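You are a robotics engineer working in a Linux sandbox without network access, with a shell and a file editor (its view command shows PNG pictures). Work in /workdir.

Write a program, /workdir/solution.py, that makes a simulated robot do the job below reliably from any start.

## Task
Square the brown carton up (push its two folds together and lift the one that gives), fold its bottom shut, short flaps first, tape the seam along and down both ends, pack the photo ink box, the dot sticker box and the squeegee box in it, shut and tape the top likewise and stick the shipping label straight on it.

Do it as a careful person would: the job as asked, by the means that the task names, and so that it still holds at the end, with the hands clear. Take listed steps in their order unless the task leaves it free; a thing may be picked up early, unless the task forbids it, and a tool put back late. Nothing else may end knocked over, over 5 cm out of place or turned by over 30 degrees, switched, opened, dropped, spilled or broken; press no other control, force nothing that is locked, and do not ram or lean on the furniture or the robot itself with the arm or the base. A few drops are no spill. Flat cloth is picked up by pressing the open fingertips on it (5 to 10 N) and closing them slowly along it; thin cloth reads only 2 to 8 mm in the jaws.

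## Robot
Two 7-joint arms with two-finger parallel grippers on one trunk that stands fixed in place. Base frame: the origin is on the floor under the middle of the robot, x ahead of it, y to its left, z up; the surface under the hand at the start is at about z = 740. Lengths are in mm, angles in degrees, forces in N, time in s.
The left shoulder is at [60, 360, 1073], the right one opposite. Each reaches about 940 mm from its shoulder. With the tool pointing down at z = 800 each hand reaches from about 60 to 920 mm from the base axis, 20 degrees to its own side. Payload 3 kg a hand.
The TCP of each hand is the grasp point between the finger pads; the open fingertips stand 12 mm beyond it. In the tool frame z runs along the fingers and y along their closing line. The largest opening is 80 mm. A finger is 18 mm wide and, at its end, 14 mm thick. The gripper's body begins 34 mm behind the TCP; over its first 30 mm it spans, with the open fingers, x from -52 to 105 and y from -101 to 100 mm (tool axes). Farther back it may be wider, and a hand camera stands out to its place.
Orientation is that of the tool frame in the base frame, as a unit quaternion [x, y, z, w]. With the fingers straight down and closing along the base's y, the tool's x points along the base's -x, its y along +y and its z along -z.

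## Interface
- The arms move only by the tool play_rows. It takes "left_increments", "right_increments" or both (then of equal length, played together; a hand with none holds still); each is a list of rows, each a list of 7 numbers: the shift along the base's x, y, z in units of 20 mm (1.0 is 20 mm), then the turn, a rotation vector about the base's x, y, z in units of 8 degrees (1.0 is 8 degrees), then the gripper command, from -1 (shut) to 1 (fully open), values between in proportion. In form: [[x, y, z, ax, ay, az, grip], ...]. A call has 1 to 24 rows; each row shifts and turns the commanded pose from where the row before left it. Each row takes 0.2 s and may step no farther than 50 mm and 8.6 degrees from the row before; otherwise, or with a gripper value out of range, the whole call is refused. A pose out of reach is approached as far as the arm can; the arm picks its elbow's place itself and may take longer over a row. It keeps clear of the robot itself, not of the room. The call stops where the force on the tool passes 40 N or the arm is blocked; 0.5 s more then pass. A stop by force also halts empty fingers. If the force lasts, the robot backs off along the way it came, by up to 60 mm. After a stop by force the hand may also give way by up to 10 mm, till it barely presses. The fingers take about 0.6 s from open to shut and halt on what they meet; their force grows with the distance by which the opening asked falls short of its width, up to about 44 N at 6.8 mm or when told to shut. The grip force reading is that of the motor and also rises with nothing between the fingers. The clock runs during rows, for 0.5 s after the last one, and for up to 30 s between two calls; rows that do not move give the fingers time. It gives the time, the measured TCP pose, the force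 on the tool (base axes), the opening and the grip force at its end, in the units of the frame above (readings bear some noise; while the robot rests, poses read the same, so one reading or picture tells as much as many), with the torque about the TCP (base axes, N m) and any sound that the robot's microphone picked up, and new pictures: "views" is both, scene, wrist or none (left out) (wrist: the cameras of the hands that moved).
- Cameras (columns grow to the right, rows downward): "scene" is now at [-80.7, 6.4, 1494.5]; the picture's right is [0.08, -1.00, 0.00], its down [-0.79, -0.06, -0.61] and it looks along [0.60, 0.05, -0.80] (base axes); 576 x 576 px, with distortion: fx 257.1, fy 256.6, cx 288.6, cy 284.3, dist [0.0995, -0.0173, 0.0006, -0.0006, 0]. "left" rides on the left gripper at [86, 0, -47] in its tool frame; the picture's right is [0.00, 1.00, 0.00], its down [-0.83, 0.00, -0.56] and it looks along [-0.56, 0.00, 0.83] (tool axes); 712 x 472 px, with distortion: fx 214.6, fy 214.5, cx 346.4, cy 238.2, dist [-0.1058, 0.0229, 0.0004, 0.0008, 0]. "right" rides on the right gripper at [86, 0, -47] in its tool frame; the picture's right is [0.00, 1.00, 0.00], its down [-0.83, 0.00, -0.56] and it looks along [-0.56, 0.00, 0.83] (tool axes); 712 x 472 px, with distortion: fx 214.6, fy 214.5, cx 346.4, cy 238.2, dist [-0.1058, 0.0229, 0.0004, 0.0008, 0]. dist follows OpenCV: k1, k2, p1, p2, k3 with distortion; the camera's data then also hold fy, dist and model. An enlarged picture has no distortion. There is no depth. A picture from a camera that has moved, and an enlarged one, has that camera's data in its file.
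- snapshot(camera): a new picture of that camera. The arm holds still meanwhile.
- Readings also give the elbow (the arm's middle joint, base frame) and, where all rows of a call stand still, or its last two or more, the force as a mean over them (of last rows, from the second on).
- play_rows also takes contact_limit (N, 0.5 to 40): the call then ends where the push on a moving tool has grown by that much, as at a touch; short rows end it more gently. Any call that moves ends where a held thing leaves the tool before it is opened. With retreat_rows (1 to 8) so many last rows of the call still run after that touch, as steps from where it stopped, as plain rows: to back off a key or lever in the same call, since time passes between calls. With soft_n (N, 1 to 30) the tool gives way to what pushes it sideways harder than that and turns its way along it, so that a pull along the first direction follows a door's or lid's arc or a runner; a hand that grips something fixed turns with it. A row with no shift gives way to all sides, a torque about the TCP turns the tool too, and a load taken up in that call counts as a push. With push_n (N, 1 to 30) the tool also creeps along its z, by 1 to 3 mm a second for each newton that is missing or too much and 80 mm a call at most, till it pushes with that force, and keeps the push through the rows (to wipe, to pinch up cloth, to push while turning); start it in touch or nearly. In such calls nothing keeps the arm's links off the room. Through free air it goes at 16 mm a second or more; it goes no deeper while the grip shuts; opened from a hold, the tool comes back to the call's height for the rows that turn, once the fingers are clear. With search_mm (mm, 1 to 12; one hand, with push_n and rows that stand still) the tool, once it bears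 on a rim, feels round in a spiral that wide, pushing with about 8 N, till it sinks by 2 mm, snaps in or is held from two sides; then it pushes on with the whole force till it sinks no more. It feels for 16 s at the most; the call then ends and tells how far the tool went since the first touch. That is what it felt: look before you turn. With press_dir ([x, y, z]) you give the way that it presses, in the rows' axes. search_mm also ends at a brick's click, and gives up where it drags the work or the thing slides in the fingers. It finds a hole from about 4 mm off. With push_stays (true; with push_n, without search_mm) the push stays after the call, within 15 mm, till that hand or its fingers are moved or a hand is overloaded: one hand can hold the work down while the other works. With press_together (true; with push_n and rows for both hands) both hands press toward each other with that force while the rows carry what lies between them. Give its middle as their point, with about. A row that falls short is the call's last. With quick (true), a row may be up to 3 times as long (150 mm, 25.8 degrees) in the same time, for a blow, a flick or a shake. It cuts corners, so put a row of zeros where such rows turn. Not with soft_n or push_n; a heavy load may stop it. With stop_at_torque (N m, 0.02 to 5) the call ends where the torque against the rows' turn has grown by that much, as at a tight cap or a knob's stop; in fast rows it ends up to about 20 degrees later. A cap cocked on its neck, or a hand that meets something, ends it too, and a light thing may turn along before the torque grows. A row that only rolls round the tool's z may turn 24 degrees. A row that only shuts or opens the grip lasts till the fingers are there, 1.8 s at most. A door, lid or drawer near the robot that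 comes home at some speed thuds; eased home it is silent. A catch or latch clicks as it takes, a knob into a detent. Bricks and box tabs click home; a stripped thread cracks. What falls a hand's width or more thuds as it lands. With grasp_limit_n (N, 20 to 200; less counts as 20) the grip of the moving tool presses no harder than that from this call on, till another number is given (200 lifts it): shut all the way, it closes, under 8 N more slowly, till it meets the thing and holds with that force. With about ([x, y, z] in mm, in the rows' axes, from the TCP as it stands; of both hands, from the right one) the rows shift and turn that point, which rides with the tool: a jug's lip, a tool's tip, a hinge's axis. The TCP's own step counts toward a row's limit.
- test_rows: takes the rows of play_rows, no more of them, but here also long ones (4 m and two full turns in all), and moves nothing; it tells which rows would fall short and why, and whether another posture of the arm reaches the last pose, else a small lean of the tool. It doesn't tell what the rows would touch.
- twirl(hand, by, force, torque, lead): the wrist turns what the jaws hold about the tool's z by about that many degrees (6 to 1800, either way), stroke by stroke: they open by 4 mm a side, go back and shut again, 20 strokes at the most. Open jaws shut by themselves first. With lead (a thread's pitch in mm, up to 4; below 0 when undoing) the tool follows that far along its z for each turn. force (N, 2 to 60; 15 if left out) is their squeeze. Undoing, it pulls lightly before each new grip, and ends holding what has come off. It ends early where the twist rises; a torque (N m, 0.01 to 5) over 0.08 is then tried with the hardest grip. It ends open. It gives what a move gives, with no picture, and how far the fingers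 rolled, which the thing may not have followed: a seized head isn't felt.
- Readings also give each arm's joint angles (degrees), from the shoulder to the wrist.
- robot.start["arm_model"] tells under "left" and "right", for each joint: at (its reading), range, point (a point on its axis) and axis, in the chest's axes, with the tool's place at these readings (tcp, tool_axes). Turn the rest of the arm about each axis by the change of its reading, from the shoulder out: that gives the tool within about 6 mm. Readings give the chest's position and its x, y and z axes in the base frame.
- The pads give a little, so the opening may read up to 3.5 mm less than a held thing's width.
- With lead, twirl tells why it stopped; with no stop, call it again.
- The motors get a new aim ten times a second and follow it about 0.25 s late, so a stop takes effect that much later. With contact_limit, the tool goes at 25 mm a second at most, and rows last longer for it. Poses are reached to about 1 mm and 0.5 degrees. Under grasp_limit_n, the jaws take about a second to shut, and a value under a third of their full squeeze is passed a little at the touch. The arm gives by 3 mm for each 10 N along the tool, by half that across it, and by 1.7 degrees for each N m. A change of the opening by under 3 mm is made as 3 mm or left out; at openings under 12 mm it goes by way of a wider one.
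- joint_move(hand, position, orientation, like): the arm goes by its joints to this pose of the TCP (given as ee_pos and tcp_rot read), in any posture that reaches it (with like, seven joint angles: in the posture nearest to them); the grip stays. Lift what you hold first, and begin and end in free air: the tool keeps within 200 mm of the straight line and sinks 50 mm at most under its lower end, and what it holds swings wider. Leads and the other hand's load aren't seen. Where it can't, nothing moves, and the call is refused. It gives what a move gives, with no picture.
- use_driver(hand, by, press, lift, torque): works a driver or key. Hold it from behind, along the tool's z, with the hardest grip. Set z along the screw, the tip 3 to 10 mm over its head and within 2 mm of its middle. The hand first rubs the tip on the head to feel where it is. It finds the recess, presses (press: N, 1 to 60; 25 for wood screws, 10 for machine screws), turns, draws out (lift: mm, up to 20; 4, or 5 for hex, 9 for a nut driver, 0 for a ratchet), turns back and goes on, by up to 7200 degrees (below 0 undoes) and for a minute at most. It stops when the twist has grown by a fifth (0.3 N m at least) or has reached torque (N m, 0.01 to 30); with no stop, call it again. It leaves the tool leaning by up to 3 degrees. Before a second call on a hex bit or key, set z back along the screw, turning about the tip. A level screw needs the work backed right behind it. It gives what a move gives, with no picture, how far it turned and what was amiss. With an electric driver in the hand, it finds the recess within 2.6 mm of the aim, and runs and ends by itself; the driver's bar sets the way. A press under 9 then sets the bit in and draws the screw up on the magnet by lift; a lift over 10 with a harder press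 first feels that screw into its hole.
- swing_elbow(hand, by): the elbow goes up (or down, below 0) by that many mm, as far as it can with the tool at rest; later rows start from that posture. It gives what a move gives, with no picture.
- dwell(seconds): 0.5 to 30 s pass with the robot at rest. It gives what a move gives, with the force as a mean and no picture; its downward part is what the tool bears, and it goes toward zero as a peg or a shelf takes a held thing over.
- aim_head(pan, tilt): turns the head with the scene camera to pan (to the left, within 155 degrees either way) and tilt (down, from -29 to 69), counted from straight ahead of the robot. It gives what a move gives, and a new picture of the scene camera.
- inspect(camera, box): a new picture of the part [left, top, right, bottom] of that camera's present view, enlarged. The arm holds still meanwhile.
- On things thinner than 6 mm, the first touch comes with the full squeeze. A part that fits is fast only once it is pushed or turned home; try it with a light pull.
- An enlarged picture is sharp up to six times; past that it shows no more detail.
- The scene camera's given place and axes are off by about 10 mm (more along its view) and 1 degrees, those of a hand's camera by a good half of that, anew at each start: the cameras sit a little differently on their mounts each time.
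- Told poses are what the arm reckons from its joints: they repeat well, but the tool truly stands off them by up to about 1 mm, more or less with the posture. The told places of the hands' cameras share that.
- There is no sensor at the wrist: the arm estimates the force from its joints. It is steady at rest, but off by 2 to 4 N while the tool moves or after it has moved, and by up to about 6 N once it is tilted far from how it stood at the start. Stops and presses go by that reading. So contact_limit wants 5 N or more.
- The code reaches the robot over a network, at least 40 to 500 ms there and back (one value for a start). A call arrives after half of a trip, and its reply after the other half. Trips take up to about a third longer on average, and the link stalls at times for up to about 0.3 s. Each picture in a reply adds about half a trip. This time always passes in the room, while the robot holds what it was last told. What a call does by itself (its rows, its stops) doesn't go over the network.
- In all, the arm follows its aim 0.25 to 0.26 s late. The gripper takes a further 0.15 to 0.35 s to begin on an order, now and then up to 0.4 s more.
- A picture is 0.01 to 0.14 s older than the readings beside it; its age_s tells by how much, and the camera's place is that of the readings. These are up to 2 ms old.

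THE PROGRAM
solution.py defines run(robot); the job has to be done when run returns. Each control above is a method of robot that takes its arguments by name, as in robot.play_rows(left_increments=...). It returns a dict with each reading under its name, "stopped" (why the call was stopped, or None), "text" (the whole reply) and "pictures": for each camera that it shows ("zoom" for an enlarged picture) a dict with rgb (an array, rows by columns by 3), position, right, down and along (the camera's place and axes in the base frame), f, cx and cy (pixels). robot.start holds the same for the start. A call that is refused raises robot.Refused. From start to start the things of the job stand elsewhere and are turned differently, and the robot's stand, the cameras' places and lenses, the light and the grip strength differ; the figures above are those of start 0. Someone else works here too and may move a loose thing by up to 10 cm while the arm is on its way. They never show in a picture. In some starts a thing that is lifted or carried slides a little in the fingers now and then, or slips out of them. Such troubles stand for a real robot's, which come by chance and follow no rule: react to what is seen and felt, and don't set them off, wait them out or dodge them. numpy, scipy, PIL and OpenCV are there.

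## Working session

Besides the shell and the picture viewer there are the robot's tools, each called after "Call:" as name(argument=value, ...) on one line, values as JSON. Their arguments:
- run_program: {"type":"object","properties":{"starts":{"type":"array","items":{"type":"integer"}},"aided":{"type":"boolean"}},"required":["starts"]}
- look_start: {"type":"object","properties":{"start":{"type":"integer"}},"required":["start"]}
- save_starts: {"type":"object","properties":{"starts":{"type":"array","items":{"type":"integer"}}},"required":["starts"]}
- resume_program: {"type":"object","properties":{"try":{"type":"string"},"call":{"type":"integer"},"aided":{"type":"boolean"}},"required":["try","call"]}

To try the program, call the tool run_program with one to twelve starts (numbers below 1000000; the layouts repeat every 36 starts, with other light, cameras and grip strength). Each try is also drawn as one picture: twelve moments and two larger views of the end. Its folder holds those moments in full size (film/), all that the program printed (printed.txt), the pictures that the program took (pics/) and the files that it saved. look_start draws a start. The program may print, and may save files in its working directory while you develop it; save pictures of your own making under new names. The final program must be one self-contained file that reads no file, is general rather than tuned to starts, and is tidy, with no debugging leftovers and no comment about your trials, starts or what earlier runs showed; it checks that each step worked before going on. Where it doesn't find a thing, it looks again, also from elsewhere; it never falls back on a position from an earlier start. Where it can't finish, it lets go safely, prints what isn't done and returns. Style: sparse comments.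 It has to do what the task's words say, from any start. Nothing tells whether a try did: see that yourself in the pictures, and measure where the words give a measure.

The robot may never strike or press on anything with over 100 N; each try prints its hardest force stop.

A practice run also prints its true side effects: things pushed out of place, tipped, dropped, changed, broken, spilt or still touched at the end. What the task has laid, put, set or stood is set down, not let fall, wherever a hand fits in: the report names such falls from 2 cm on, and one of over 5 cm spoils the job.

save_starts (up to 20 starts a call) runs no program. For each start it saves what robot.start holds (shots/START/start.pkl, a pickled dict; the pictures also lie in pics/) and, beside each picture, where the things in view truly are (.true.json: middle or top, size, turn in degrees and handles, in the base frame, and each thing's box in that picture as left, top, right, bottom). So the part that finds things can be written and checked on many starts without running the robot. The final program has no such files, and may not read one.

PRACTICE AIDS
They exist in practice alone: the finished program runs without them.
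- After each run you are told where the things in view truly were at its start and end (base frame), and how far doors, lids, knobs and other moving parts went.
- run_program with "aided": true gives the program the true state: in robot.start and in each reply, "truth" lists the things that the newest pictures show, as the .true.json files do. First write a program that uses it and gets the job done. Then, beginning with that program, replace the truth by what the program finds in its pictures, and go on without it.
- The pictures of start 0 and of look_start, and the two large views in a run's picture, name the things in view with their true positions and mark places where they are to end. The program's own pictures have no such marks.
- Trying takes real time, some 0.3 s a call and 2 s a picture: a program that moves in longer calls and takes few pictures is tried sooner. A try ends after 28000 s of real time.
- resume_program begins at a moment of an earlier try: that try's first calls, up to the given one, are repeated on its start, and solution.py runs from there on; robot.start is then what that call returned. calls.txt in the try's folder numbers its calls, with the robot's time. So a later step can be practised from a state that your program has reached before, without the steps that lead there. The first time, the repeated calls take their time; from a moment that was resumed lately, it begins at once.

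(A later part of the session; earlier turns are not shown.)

View /workdir/pics/m.png

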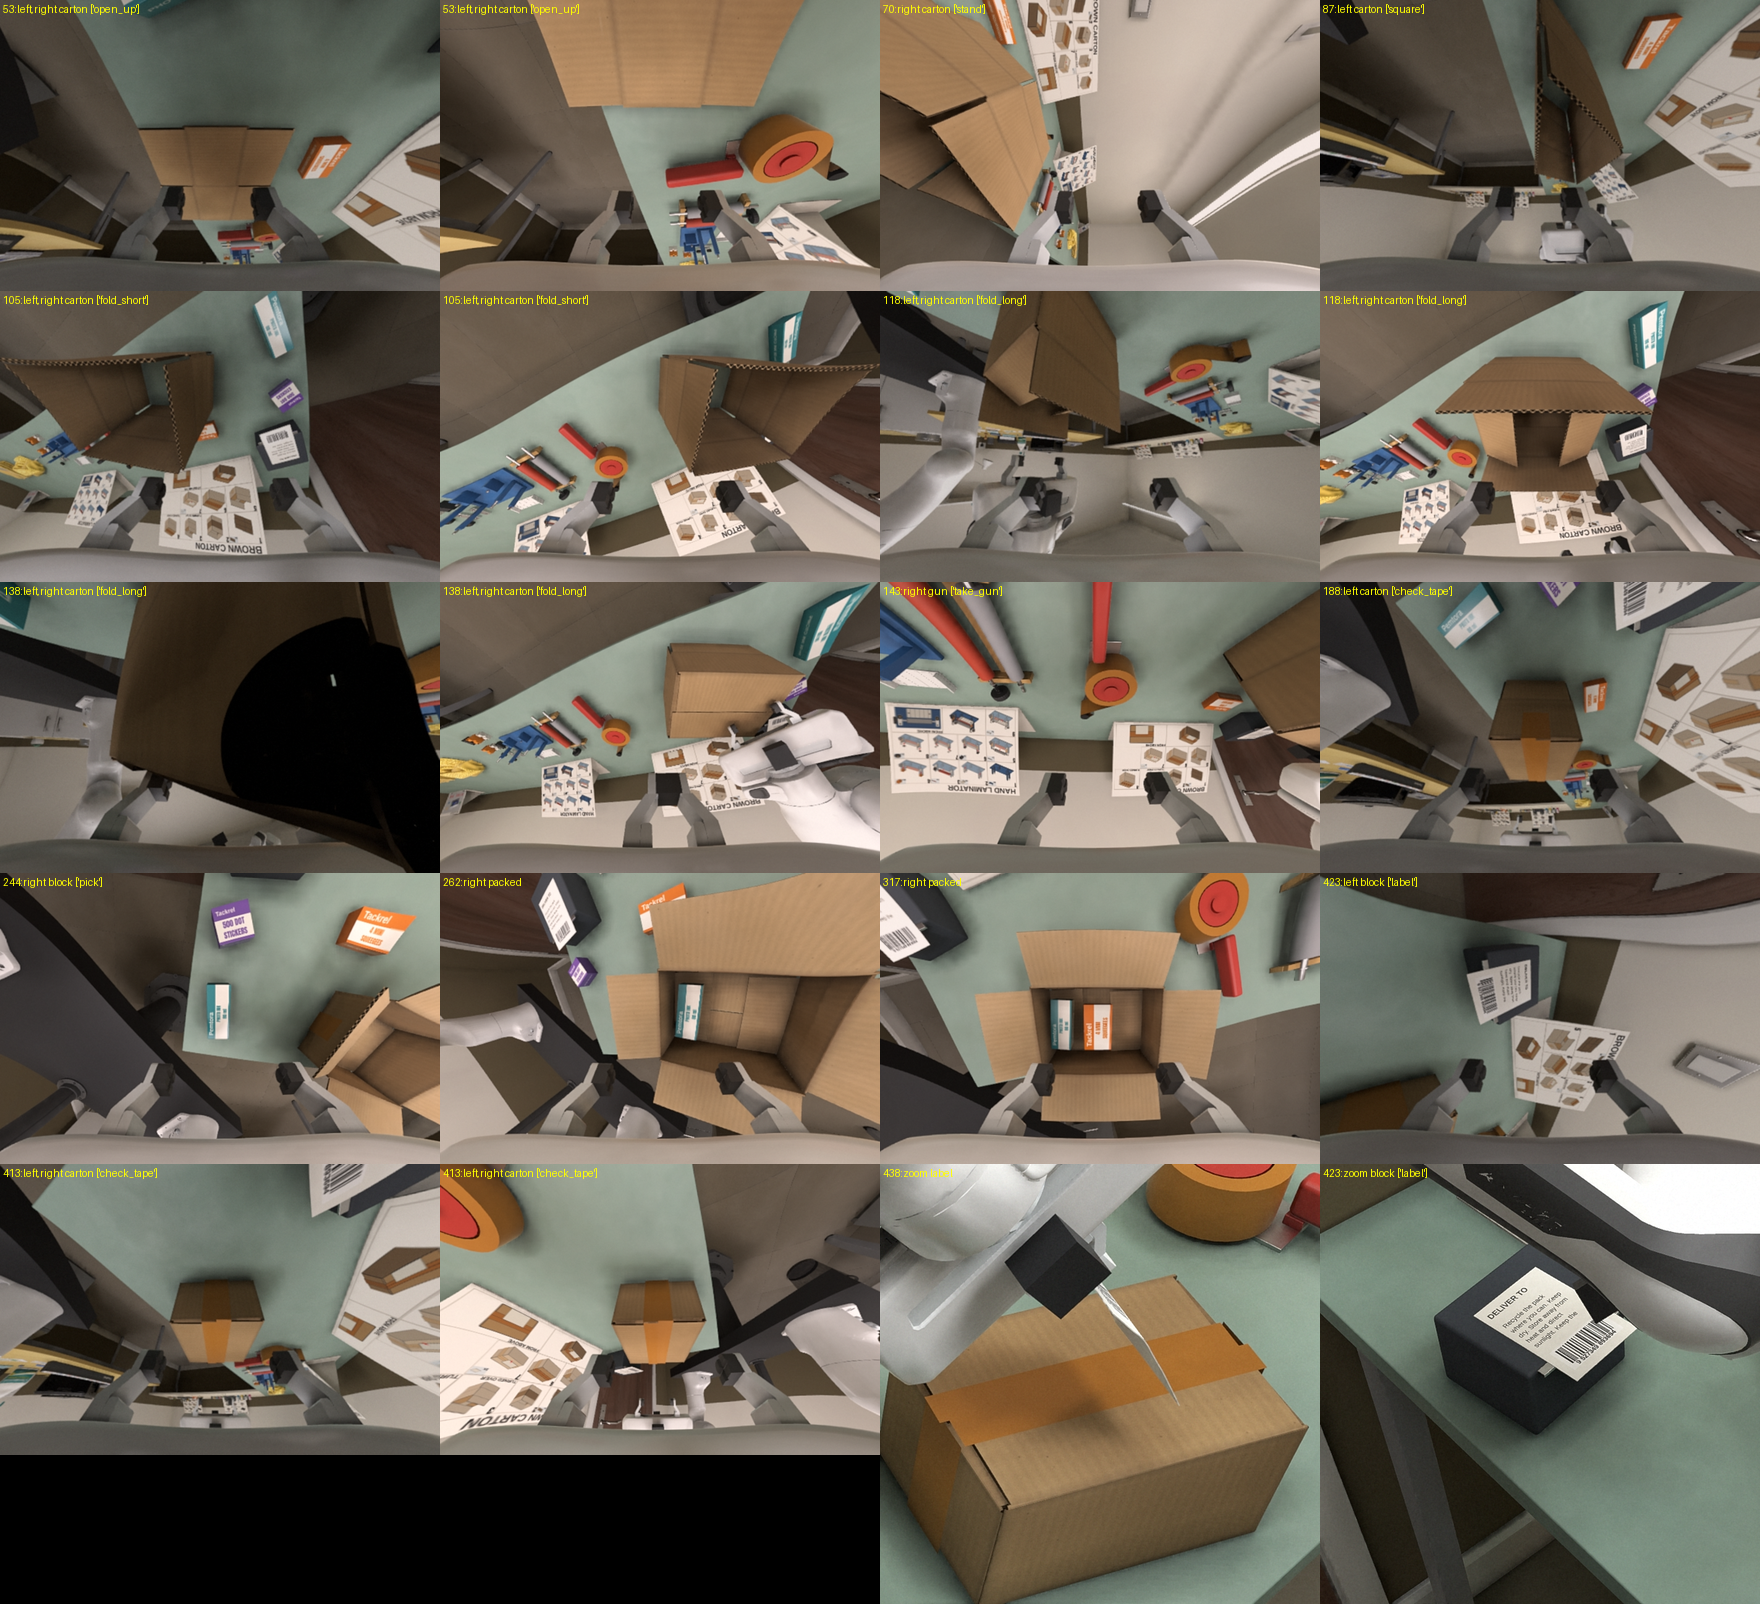

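Call:
run_program(starts=[3,12,18,20,27,31], aided=true)

```text
start 3: the program ran to its end; ended at 90 s after 58 calls; force stops 0; side effects: none; picture: runs/067_start3/film.png
truly, at the start (base frame, mm): brown carton middle [618.0, -17.0, 742.0], turned -68.0 degrees; photo ink box middle [508.0, 138.0, 761.0], turned -166.0 degrees; brown carton inside top [577.0, -34.0, 818.0], turned -68.0 degrees; dot sticker box middle [474.0, 251.0, 759.0], turned -147.0 degrees; squeegee box middle [850.0, 36.0, 752.0], turned -173.0 degrees; shipping label middle [591.0, 281.0, 815.0], turned -30.0 degrees; brown carton back bottom flap middle [593.0, -189.0, 751.0], turned to 0.0 degrees (shut 90.0, open 0.0); brown carton back wall middle [675.0, -156.0, 751.0], turned to 178.0 degrees (shut 90.0, open 0.0); label feeder middle [604.0, 304.0, 777.0], turned -30.0 degrees; brown carton front bottom flap middle [536.0, -51.0, 742.0], turned to 0.0 degrees (shut 90.0, open 0.0); brown carton left bottom flap middle [528.0, -21.0, 748.0], turned to 0.0 degrees (shut 90.0, open 0.0); brown carton back top flap middle [757.0, -122.0, 751.0], turned to 0.0 degrees (shut 90.0, open 0.0); brown carton left wall middle [607.0, 11.0, 748.0], turned to 2.0 degrees (shut 90.0, open 0.0); brown carton front top flap middle [700.0, 17.0, 742.0], turned to 0.0 degrees (shut 90.0, open 0.0); brown carton left top flap middle [685.0, 43.0, 748.0], turned to 0.0 degrees (shut 90.0, open 0.0); door lever middle [644.0, 731.0, 1021.0], turned to -0.0 degrees (shut 0.0, open 40.0)
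truly, at the end (base frame, mm): brown carton middle [577.0, -89.0, 742.0], turned -51.0 degrees; photo ink box middle [508.0, 138.0, 761.0], turned -166.0 degrees; brown carton inside top [543.0, -117.0, 818.0], turned -51.0 degrees; dot sticker box middle [474.0, 251.0, 759.0], turned -147.0 degrees; squeegee box middle [798.0, 118.0, 752.0], turned -172.0 degrees; shipping label middle [591.0, 281.0, 815.0], turned -30.0 degrees; carton leaflet middle [951.0, 201.0, 873.0], turned -47.0 degrees; brown carton back top flap middle [741.0, -149.0, 751.0], turned to 0.0 degrees (shut 90.0, open 0.0); brown carton front top flap middle [646.0, -33.0, 742.0], turned to 0.1 degrees (shut 90.0, open 0.0); brown carton left top flap middle [624.0, -12.0, 748.0], turned to 0.0 degrees (shut 90.0, open 0.0); brown carton right top flap middle [757.0, -175.0, 744.0], turned to 0.0 degrees (shut 90.0, open 0.0); red tape gun middle [910.0, -233.0, 769.0], turned 50.0 degrees; brown carton back wall middle [672.0, -205.0, 751.0], turned to 178.0 degrees (shut 90.0, open 0.0); brown carton left wall middle [558.0, -65.0, 748.0], turned to 2.0 degrees (shut 90.0, open 0.0); label feeder middle [604.0, 304.0, 777.0], turned -30.0 degrees; brown carton back bottom flap middle [603.0, -261.0, 751.0], turned to 0.0 degrees (shut 90.0, open 0.0)
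truly, parts that move: brown carton back bottom flap turns from 90 (shut) to 0 (open) degrees: 0 at the start, 0 to 0 on the way, 0 at the end; brown carton back wall turns from 90 (shut) to 0 (open) degrees: 178 at the start, 178 to 178 on the way, 178 at the end; brown carton front bottom flap turns from 90 (shut) to 0 (open) degrees: 0 at the start, 0 to 0.1 on the way, 0.1 at the end; brown carton left bottom flap turns from 90 (shut) to 0 (open) degrees: 0 at the start, 0 to 0 on the way, 0 at the end; brown carton back top flap turns from 90 (shut) to 0 (open) degrees: 0 at the start, 0 to 0 on the way, 0 at the end; brown carton left wall turns from 90 (shut) to 0 (open) degrees: 2 at the start, 2 to 2 on the way, 2 at the end; brown carton front top flap turns from 90 (shut) to 0 (open) degrees: 0 at the start, 0 to 0.1 on the way, 0.1 at the end; brown carton left top flap turns from 90 (shut) to 0 (open) degrees: 0 at the start, 0 to 0 on the way, 0 at the end
trouble tidy the squeegee box is not in the fingers
ABORT 1 tidy Trouble('the squeegee box has moved') [('tidy', 816), ('restage', 807), ('pick', 759), ('expect', 480)]
last step 1 t 87.6 real 160

start 12: the program ran to its end; ended at 480 s after 272 calls; force stops 0; side effects: none; picture: runs/067_start12/film.png
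truly, at the start (base frame, mm): brown carton middle [642.0, -204.0, 742.0], turned -61.0 degrees; photo ink box middle [452.0, -116.0, 761.0], turned 68.0 degrees; brown carton inside top [603.0, -225.0, 819.0], turned -61.0 degrees; dot sticker box middle [507.0, -3.0, 759.0], turned -69.0 degrees; squeegee box middle [777.0, -19.0, 752.0], turned -43.0 degrees; shipping label middle [610.0, 59.0, 815.0], turned -53.0 degrees; label feeder middle [631.0, 74.0, 777.0], turned -53.0 degrees; brown carton left bottom flap middle [553.0, -218.0, 748.0], turned to 0.0 degrees (shut 90.0, open 0.0); brown carton front bottom flap middle [564.0, -246.0, 742.0], turned to -0.0 degrees (shut 90.0, open 0.0); brown carton back bottom flap middle [636.0, -378.0, 751.0], turned to 0.0 degrees (shut 90.0, open 0.0); light switch rocker middle [943.0, 236.0, 1193.0], turned to 7.0 degrees (shut -7.0, open 7.0); brown carton left wall middle [628.0, -177.0, 748.0], turned to 2.0 degrees (shut 90.0, open 0.0); brown carton left top flap middle [703.0, -137.0, 748.0], turned to 0.0 degrees (shut 90.0, open 0.0); carton leaflet middle [965.0, 49.0, 873.0], turned -47.0 degrees; brown carton back wall middle [714.0, -335.0, 751.0], turned to 178.0 degrees (shut 90.0, open 0.0); brown carton front top flap middle [720.0, -161.0, 742.0], turned to -0.0 degrees (shut 90.0, open 0.0)
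truly, at the end (base frame, mm): brown carton middle [707.0, -252.0, 792.0], turned -64.0 degrees; photo ink box middle [424.0, -100.0, 761.0], turned 29.0 degrees; brown carton inside top [638.0, -286.0, 748.0], turned -64.0 degrees; dot sticker box middle [507.0, -3.0, 759.0], turned -69.0 degrees; squeegee box middle [780.0, -28.0, 752.0], turned -176.0 degrees; shipping label middle [610.0, 59.0, 815.0], turned -53.0 degrees; brown carton front top flap middle [707.0, -252.0, 881.0], turned to 0.2 degrees (shut 90.0, open 0.0); brown carton back top flap middle [573.0, -325.0, 881.0], turned to 1.3 degrees (shut 90.0, open 0.0); brown carton left top flap middle [576.0, -163.0, 857.0], turned to -61.5 degrees (shut 90.0, open 0.0); brown carton right top flap middle [703.0, -414.0, 857.0], turned to -61.4 degrees (shut 90.0, open 0.0); brown carton left wall middle [593.0, -193.0, 792.0], turned to 87.4 degrees (shut 90.0, open 0.0); brown carton right wall middle [687.0, -385.0, 792.0], turned to 87.4 degrees (shut 90.0, open 0.0); brown carton front bottom flap middle [673.0, -269.0, 742.0], turned to 90.2 degrees (shut 90.0, open 0.0); brown carton back wall middle [572.0, -325.0, 792.0], turned to 92.6 degrees (shut 90.0, open 0.0); brown carton left bottom flap middle [611.0, -226.0, 746.0], turned to 89.9 degrees (shut 90.0, open 0.0); brown carton right bottom flap middle [669.0, -351.0, 746.0], turned to 89.9 degrees (shut 90.0, open 0.0)
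truly, parts that move: brown carton left bottom flap turns from 90 (shut) to 0 (open) degrees: 0 at the start, -2.5 to 123.9 on the way, 89.9 at the end; brown carton front bottom flap turns from 90 (shut) to 0 (open) degrees: -0 at the start, -4.2 to 90.3 on the way, 90.2 at the end; brown carton back bottom flap turns from 90 (shut) to 0 (open) degrees: 0 at the start, -1.9 to 90.3 on the way, 90.1 at the end; light switch rocker turns from -7 (shut) to 7 (open) degrees: 7 at the start, 7 to 7 on the way, 7 at the end; brown carton left wall turns from 90 (shut) to 0 (open) degrees: 2 at the start, 2 to 133.6 on the way, 87.4 at the end; brown carton left top flap turns from 90 (shut) to 0 (open) degrees: 0 at the start, -119.6 to 0 on the way, -61.5 at the end; brown carton back wall turns from 90 (shut) to 0 (open) degrees: 178 at the start, 46.4 to 178 on the way, 92.6 at the end; brown carton front top flap turns from 90 (shut) to 0 (open) degrees: -0 at the start, -0.3 to 2.1 on the way, 0.2 at the end
ABORT 12 flare Trouble('it found no way there; nothing moved') [('flare', 715), ('hover', 526), ('approach', 324), ('loud', 991), ('enter', 297), ('swing', 307), ('swing', 307), ('swing', 305)]
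last step 12 t 478.1 real 919

start 18: the program ran to its end; ended at 347 s after 218 calls; force stops 0; side effects: none; picture: runs/067_start18/film.png
truly, at the start (base frame, mm): brown carton middle [605.0, -71.0, 742.0], turned -62.0 degrees; photo ink box middle [395.0, 13.0, 761.0], turned 122.0 degrees; brown carton inside top [566.0, -92.0, 818.0], turned -62.0 degrees; dot sticker box middle [477.0, 98.0, 759.0], turned -124.0 degrees; squeegee box middle [806.0, -17.0, 752.0], turned -115.0 degrees; shipping label middle [610.0, 221.0, 815.0], turned -40.0 degrees; label feeder middle [627.0, 241.0, 777.0], turned -40.0 degrees; brown carton back bottom flap middle [597.0, -245.0, 751.0], turned to 0.0 degrees (shut 90.0, open 0.0); brown carton front bottom flap middle [527.0, -113.0, 742.0], turned to 0.0 degrees (shut 90.0, open 0.0); brown carton left bottom flap middle [516.0, -84.0, 748.0], turned to 0.0 degrees (shut 90.0, open 0.0); brown carton back wall middle [675.0, -204.0, 751.0], turned to 178.0 degrees (shut 90.0, open 0.0); brown carton left wall middle [591.0, -45.0, 748.0], turned to 2.0 degrees (shut 90.0, open 0.0); brown carton left top flap middle [666.0, -5.0, 748.0], turned to 0.0 degrees (shut 90.0, open 0.0); brown carton back top flap middle [754.0, -162.0, 751.0], turned to 0.0 degrees (shut 90.0, open 0.0); brown carton front top flap middle [684.0, -30.0, 742.0], turned to 0.0 degrees (shut 90.0, open 0.0); light switch rocker middle [908.0, 342.0, 1193.0], turned to 7.0 degrees (shut -7.0, open 7.0)
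truly, at the end (base frame, mm): brown carton middle [675.0, -143.0, 792.0], turned -53.0 degrees; photo ink box middle [395.0, 13.0, 761.0], turned 122.0 degrees; brown carton inside top [614.0, -190.0, 748.0], turned -53.0 degrees; dot sticker box middle [477.0, 98.0, 759.0], turned -124.0 degrees; squeegee box middle [806.0, -17.0, 752.0], turned -115.0 degrees; shipping label middle [610.0, 221.0, 815.0], turned -40.0 degrees; brown carton front top flap middle [676.0, -143.0, 881.0], turned to -0.5 degrees (shut 90.0, open 0.0); brown carton back top flap middle [558.0, -241.0, 881.0], turned to 1.3 degrees (shut 90.0, open 0.0); brown carton left top flap middle [530.0, -82.0, 857.0], turned to -62.0 degrees (shut 90.0, open 0.0); brown carton right top flap middle [702.0, -303.0, 858.0], turned to -59.8 degrees (shut 90.0, open 0.0); brown carton left wall middle [551.0, -108.0, 792.0], turned to 87.4 degrees (shut 90.0, open 0.0); brown carton right wall middle [681.0, -277.0, 792.0], turned to 87.4 degrees (shut 90.0, open 0.0); brown carton front bottom flap middle [645.0, -167.0, 742.0], turned to 90.2 degrees (shut 90.0, open 0.0); brown carton back wall middle [557.0, -242.0, 792.0], turned to 92.6 degrees (shut 90.0, open 0.0); brown carton left bottom flap middle [576.0, -137.0, 746.0], turned to 89.9 degrees (shut 90.0, open 0.0); brown carton right bottom flap middle [657.0, -248.0, 746.0], turned to 89.9 degrees (shut 90.0, open 0.0)
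truly, parts that move: brown carton back bottom flap turns from 90 (shut) to 0 (open) degrees: 0 at the start, -1.8 to 90.3 on the way, 90.1 at the end; brown carton front bottom flap turns from 90 (shut) to 0 (open) degrees: 0 at the start, -3.6 to 90.3 on the way, 90.2 at the end; brown carton left bottom flap turns from 90 (shut) to 0 (open) degrees: 0 at the start, -3 to 123.5 on the way, 89.9 at the end; brown carton back wall turns from 90 (shut) to 0 (open) degrees: 178 at the start, 46.7 to 178 on the way, 92.6 at the end; brown carton left wall turns from 90 (shut) to 0 (open) degrees: 2 at the start, 2 to 133.3 on the way, 87.4 at the end; brown carton left top flap turns from 90 (shut) to 0 (open) degrees: 0 at the start, -122.1 to 0 on the way, -62 at the end; brown carton back top flap turns from 90 (shut) to 0 (open) degrees: 0 at the start, 0 to 2.6 on the way, 1.3 at the end; brown carton front top flap turns from 90 (shut) to 0 (open) degrees: 0 at the start, -0.5 to 2.2 on the way, -0.5 at the end
ABORT 12 flare Trouble('it found no way there; nothing moved') [('flare', 715), ('hover', 526), ('approach', 324), ('loud', 991), ('enter', 297), ('swing', 307), ('swing', 307), ('swing', 305)]
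last step 12 t 346.7 real 733

start 20: the program ran to its end; ended at 407 s after 243 calls; force stops 0; side effects: none; picture: runs/067_start20/film.png
truly, at the start (base frame, mm): brown carton middle [622.0, -246.0, 742.0], turned -43.0 degrees; photo ink box middle [447.0, -147.0, 761.0], turned 131.0 degrees; brown carton inside top [592.0, -278.0, 818.0], turned -43.0 degrees; dot sticker box middle [570.0, -47.0, 759.0], turned 140.0 degrees; squeegee box middle [825.0, -72.0, 752.0], turned -166.0 degrees; shipping label middle [620.0, 45.0, 815.0], turned -39.0 degrees; label feeder middle [637.0, 65.0, 777.0], turned -39.0 degrees; brown carton left bottom flap middle [542.0, -287.0, 748.0], turned to 0.0 degrees (shut 90.0, open 0.0); brown carton front bottom flap middle [561.0, -310.0, 742.0], turned to 0.0 degrees (shut 90.0, open 0.0); brown carton back bottom flap middle [670.0, -413.0, 751.0], turned to 0.0 degrees (shut 90.0, open 0.0); brown carton left wall middle [600.0, -225.0, 748.0], turned to 2.0 degrees (shut 90.0, open 0.0); brown carton left top flap middle [659.0, -163.0, 748.0], turned to 0.0 degrees (shut 90.0, open 0.0); brown carton back wall middle [731.0, -349.0, 751.0], turned to 178.0 degrees (shut 90.0, open 0.0); brown carton front top flap middle [683.0, -181.0, 742.0], turned to 0.0 degrees (shut 90.0, open 0.0)
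truly, at the end (base frame, mm): brown carton middle [702.0, -266.0, 792.0], turned -66.0 degrees; photo ink box middle [404.0, -137.0, 761.0], turned 3.0 degrees; brown carton inside top [632.0, -298.0, 748.0], turned -66.0 degrees; dot sticker box middle [546.0, -28.0, 759.0], turned 133.0 degrees; squeegee box middle [825.0, -72.0, 752.0], turned -166.0 degrees; shipping label middle [620.0, 45.0, 815.0], turned -39.0 degrees; brown carton back top flap middle [565.0, -335.0, 881.0], turned to 1.3 degrees (shut 90.0, open 0.0); brown carton front top flap middle [702.0, -266.0, 881.0], turned to 0.1 degrees (shut 90.0, open 0.0); brown carton right top flap middle [692.0, -428.0, 857.0], turned to -61.4 degrees (shut 90.0, open 0.0); brown carton back wall middle [564.0, -335.0, 792.0], turned to 92.6 degrees (shut 90.0, open 0.0); brown carton left top flap middle [573.0, -173.0, 857.0], turned to -62.6 degrees (shut 90.0, open 0.0); brown carton right wall middle [677.0, -398.0, 792.0], turned to 87.4 degrees (shut 90.0, open 0.0); brown carton left wall middle [589.0, -203.0, 792.0], turned to 87.4 degrees (shut 90.0, open 0.0); brown carton back bottom flap middle [599.0, -320.0, 742.0], turned to 90.1 degrees (shut 90.0, open 0.0); brown carton front bottom flap middle [667.0, -282.0, 742.0], turned to 90.2 degrees (shut 90.0, open 0.0); brown carton right bottom flap middle [660.0, -364.0, 746.0], turned to 89.9 degrees (shut 90.0, open 0.0)
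truly, parts that move: brown carton left bottom flap turns from 90 (shut) to 0 (open) degrees: 0 at the start, -4.4 to 124.2 on the way, 89.9 at the end; brown carton front bottom flap turns from 90 (shut) to 0 (open) degrees: 0 at the start, -3 to 90.3 on the way, 90.2 at the end; brown carton back bottom flap turns from 90 (shut) to 0 (open) degrees: 0 at the start, -1.8 to 90.3 on the way, 90.1 at the end; brown carton left wall turns from 90 (shut) to 0 (open) degrees: 2 at the start, 2 to 133.1 on the way, 87.4 at the end; brown carton left top flap turns from 90 (shut) to 0 (open) degrees: 0 at the start, -121.4 to 0.2 on the way, -62.6 at the end; brown carton back wall turns from 90 (shut) to 0 (open) degrees: 178 at the start, 46.9 to 178 on the way, 92.6 at the end; brown carton front top flap turns from 90 (shut) to 0 (open) degrees: 0 at the start, -0.1 to 2.1 on the way, 0.1 at the end; door lever turns from 0 (shut) to 40 (open) degrees: -0 at the start, -0 to -0 on the way, -0 at the end
ABORT 12 flare Trouble('it found no way there; nothing moved') [('flare', 715), ('hover', 526), ('approach', 324), ('loud', 991), ('enter', 297), ('swing', 307), ('swing', 307), ('swing', 305)]
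last step 12 t 405.4 real 825

start 27: the program ran to its end; ended at 234 s after 167 calls; force stops 0; side effects: none; picture: runs/067_start27/film.png
truly, at the start (base frame, mm): brown carton middle [603.0, -143.0, 742.0], turned -48.0 degrees; photo ink box middle [435.0, -25.0, 761.0], turned 118.0 degrees; brown carton inside top [570.0, -173.0, 818.0], turned -48.0 degrees; dot sticker box middle [511.0, 52.0, 759.0], turned -71.0 degrees; squeegee box middle [744.0, 18.0, 752.0], turned 84.0 degrees; shipping label middle [600.0, 147.0, 815.0], turned -49.0 degrees; label feeder middle [619.0, 164.0, 777.0], turned -49.0 degrees; brown carton left bottom flap middle [520.0, -178.0, 748.0], turned to 0.0 degrees (shut 90.0, open 0.0); brown carton front bottom flap middle [537.0, -203.0, 742.0], turned to 0.0 degrees (shut 90.0, open 0.0); brown carton back bottom flap middle [638.0, -314.0, 751.0], turned to 0.0 degrees (shut 90.0, open 0.0); brown carton left wall middle [582.0, -121.0, 748.0], turned to 2.0 degrees (shut 90.0, open 0.0); brown carton back wall middle [704.0, -254.0, 751.0], turned to 178.0 degrees (shut 90.0, open 0.0); door lever middle [644.0, 589.0, 1021.0], turned to -0.0 degrees (shut 0.0, open 40.0); brown carton left top flap middle [645.0, -63.0, 748.0], turned to 0.0 degrees (shut 90.0, open 0.0); light switch rocker middle [908.0, 271.0, 1193.0], turned to 7.0 degrees (shut -7.0, open 7.0); brown carton front top flap middle [668.0, -83.0, 742.0], turned to 0.0 degrees (shut 90.0, open 0.0)
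truly, at the end (base frame, mm): brown carton middle [529.0, -215.0, 866.0], turned -61.0 degrees; photo ink box middle [435.0, -25.0, 761.0], turned 118.0 degrees; brown carton inside top [596.0, -178.0, 911.0], turned -61.0 degrees; dot sticker box middle [511.0, 52.0, 759.0], turned -71.0 degrees; squeegee box middle [744.0, 18.0, 752.0], turned 84.0 degrees; shipping label middle [600.0, 147.0, 815.0], turned -49.0 degrees; red tape gun middle [977.0, -478.0, 767.0], turned 67.0 degrees; brown carton left bottom flap middle [563.0, -121.0, 913.0], turned to 90.0 degrees (shut 90.0, open 0.0); brown carton left wall middle [547.0, -87.0, 866.0], turned to 87.4 degrees (shut 90.0, open 0.0); grey pressure roller middle [1019.0, -531.0, 765.0], turned 45.0 degrees; brown carton back bottom flap middle [633.0, -165.0, 917.0], turned to 90.3 degrees (shut 90.0, open 0.0); brown carton front bottom flap middle [563.0, -197.0, 917.0], turned to 90.3 degrees (shut 90.0, open 0.0); roller cradle middle [1043.0, -555.0, 753.0], turned 45.0 degrees; brown carton back wall middle [667.0, -147.0, 866.0], turned to 92.6 degrees (shut 90.0, open 0.0); red drive roller middle [1072.0, -572.0, 765.0], turned 45.0 degrees; brown carton left top flap middle [547.0, -87.0, 782.0], turned to 0.0 degrees (shut 90.0, open 0.0)
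truly, parts that move: brown carton left bottom flap turns from 90 (shut) to 0 (open) degrees: 0 at the start, -2.2 to 119.8 on the way, 90 at the end; brown carton front bottom flap turns from 90 (shut) to 0 (open) degrees: 0 at the start, -3.5 to 90.3 on the way, 90.3 at the end; brown carton back bottom flap turns from 90 (shut) to 0 (open) degrees: 0 at the start, -1.8 to 90.3 on the way, 90.3 at the end; brown carton left wall turns from 90 (shut) to 0 (open) degrees: 2 at the start, 2 to 134 on the way, 87.4 at the end; brown carton back wall turns from 90 (shut) to 0 (open) degrees: 178 at the start, 46 to 178 on the way, 92.6 at the end; door lever turns from 0 (shut) to 40 (open) degrees: -0 at the start, -0 to -0 on the way, -0 at the end; brown carton left top flap turns from 90 (shut) to 0 (open) degrees: 0 at the start, 0 to 0 on the way, 0 at the end; light switch rocker turns from -7 (shut) to 7 (open) degrees: 7 at the start, 7 to 7 on the way, 7 at the end
ABORT 9 park_gun Trouble('stopped in row 6 (right hand): the held thing left the tool; the commanded pose is now the measured one') [('park_gun', 676), ('go', 212), ('sweep', 211), ('play', 206)]
last step 9 t 233.8 real 519

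start 31: the program ran to its end; ended at 414 s after 252 calls; force stops 0; side effects: none; picture: runs/067_start31/film.png
truly, at the start (base frame, mm): brown carton middle [639.0, -196.0, 742.0], turned -53.0 degrees; photo ink box middle [411.0, -91.0, 761.0], turned -116.0 degrees; brown carton inside top [603.0, -223.0, 818.0], turned -53.0 degrees; dot sticker box middle [568.0, 0.0, 759.0], turned 3.0 degrees; squeegee box middle [860.0, -94.0, 752.0], turned 19.0 degrees; shipping label middle [621.0, 95.0, 815.0], turned -52.0 degrees; label feeder middle [642.0, 111.0, 777.0], turned -52.0 degrees; brown carton left bottom flap middle [553.0, -224.0, 748.0], turned to 0.0 degrees (shut 90.0, open 0.0); brown carton front bottom flap middle [568.0, -250.0, 742.0], turned to 0.0 degrees (shut 90.0, open 0.0); brown carton back bottom flap middle [659.0, -369.0, 751.0], turned to 0.0 degrees (shut 90.0, open 0.0); brown carton left wall middle [621.0, -172.0, 748.0], turned to 2.0 degrees (shut 90.0, open 0.0); brown carton left top flap middle [688.0, -121.0, 748.0], turned to 0.0 degrees (shut 90.0, open 0.0); brown carton back wall middle [730.0, -315.0, 751.0], turned to 178.0 degrees (shut 90.0, open 0.0); brown carton front top flap middle [709.0, -142.0, 742.0], turned to 0.0 degrees (shut 90.0, open 0.0); light switch rocker middle [943.0, 236.0, 1193.0], turned to 7.0 degrees (shut -7.0, open 7.0); door lever middle [679.0, 554.0, 1021.0], turned to -0.0 degrees (shut 0.0, open 40.0)
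truly, at the end (base frame, mm): brown carton middle [707.0, -251.0, 792.0], turned -64.0 degrees; photo ink box middle [411.0, -91.0, 761.0], turned -116.0 degrees; brown carton inside top [638.0, -285.0, 748.0], turned -64.0 degrees; dot sticker box middle [568.0, 0.0, 759.0], turned 3.0 degrees; squeegee box middle [834.0, -86.0, 752.0], turned 29.0 degrees; shipping label middle [621.0, 95.0, 815.0], turned -52.0 degrees; brown carton front top flap middle [707.0, -251.0, 881.0], turned to -0.4 degrees (shut 90.0, open 0.0); brown carton left top flap middle [577.0, -162.0, 857.0], turned to -61.6 degrees (shut 90.0, open 0.0); brown carton back top flap middle [573.0, -324.0, 881.0], turned to 1.3 degrees (shut 90.0, open 0.0); brown carton left wall middle [593.0, -192.0, 792.0], turned to 87.4 degrees (shut 90.0, open 0.0); brown carton right top flap middle [702.0, -413.0, 858.0], turned to -60.6 degrees (shut 90.0, open 0.0); brown carton back wall middle [572.0, -324.0, 792.0], turned to 92.6 degrees (shut 90.0, open 0.0); brown carton right wall middle [686.0, -384.0, 792.0], turned to 87.4 degrees (shut 90.0, open 0.0); brown carton left bottom flap middle [611.0, -225.0, 746.0], turned to 89.9 degrees (shut 90.0, open 0.0); brown carton front bottom flap middle [673.0, -268.0, 742.0], turned to 90.2 degrees (shut 90.0, open 0.0); brown carton back bottom flap middle [606.0, -307.0, 742.0], turned to 90.1 degrees (shut 90.0, open 0.0)
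truly, parts that move: brown carton left bottom flap turns from 90 (shut) to 0 (open) degrees: 0 at the start, -3.4 to 122.6 on the way, 89.9 at the end; brown carton front bottom flap turns from 90 (shut) to 0 (open) degrees: 0 at the start, -2.3 to 90.3 on the way, 90.2 at the end; brown carton back bottom flap turns from 90 (shut) to 0 (open) degrees: 0 at the start, -1.8 to 90.3 on the way, 90.1 at the end; brown carton left wall turns from 90 (shut) to 0 (open) degrees: 2 at the start, 2 to 133 on the way, 87.4 at the end; brown carton left top flap turns from 90 (shut) to 0 (open) degrees: 0 at the start, -121 to 0 on the way, -61.6 at the end; brown carton back wall turns from 90 (shut) to 0 (open) degrees: 178 at the start, 47 to 178 on the way, 92.6 at the end; brown carton front top flap turns from 90 (shut) to 0 (open) degrees: 0 at the start, -0.6 to 2 on the way, -0.4 at the end; light switch rocker turns from -7 (shut) to 7 (open) degrees: 7 at the start, 7 to 7 on the way, 7 at the end
ABORT 12 flare Trouble('it found no way there; nothing moved') [('flare', 715), ('hover', 526), ('approach', 324), ('loud', 991), ('enter', 297), ('swing', 307), ('swing', 307), ('swing', 305)]
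last step 12 t 412.8 real 805
```

```bash
cd /workdir && wc -l src/*.py dev/*.py && ls runs | tail -20
```

```text
    84 src/00_base.py
   241 src/10_arm.py
    60 src/20_things.py
    92 src/30_poses.py
   133 src/40_job.py
    77 src/50_tape.py
   154 src/60_pack.py
    28 src/70_label.py
     2 src/90_run.py
   112 dev/bik.py
     4 dev/build.py
    77 dev/cam.py
    27 dev/col.py
     8 dev/ed.py
    35 dev/fake.py
   140 dev/harness.py
    37 dev/kin.py
     7 dev/lg.py
    70 dev/lib0.py
    15 dev/looks.py
    14 dev/mont.py
    58 dev/off.py
    79 dev/plan.py
    84 dev/sim.py
    27 dev/x_lim.py
    26 dev/x_open.py
  1691 total
062_start4
063_start1
064_start12
064_start18
064_start20
064_start22
064_start27
064_start3
064_start33
064_start5
065_start22
065_start27
066_start22
066_start27
067_start12
067_start18
067_start20
067_start27
067_start3
067_start31
```

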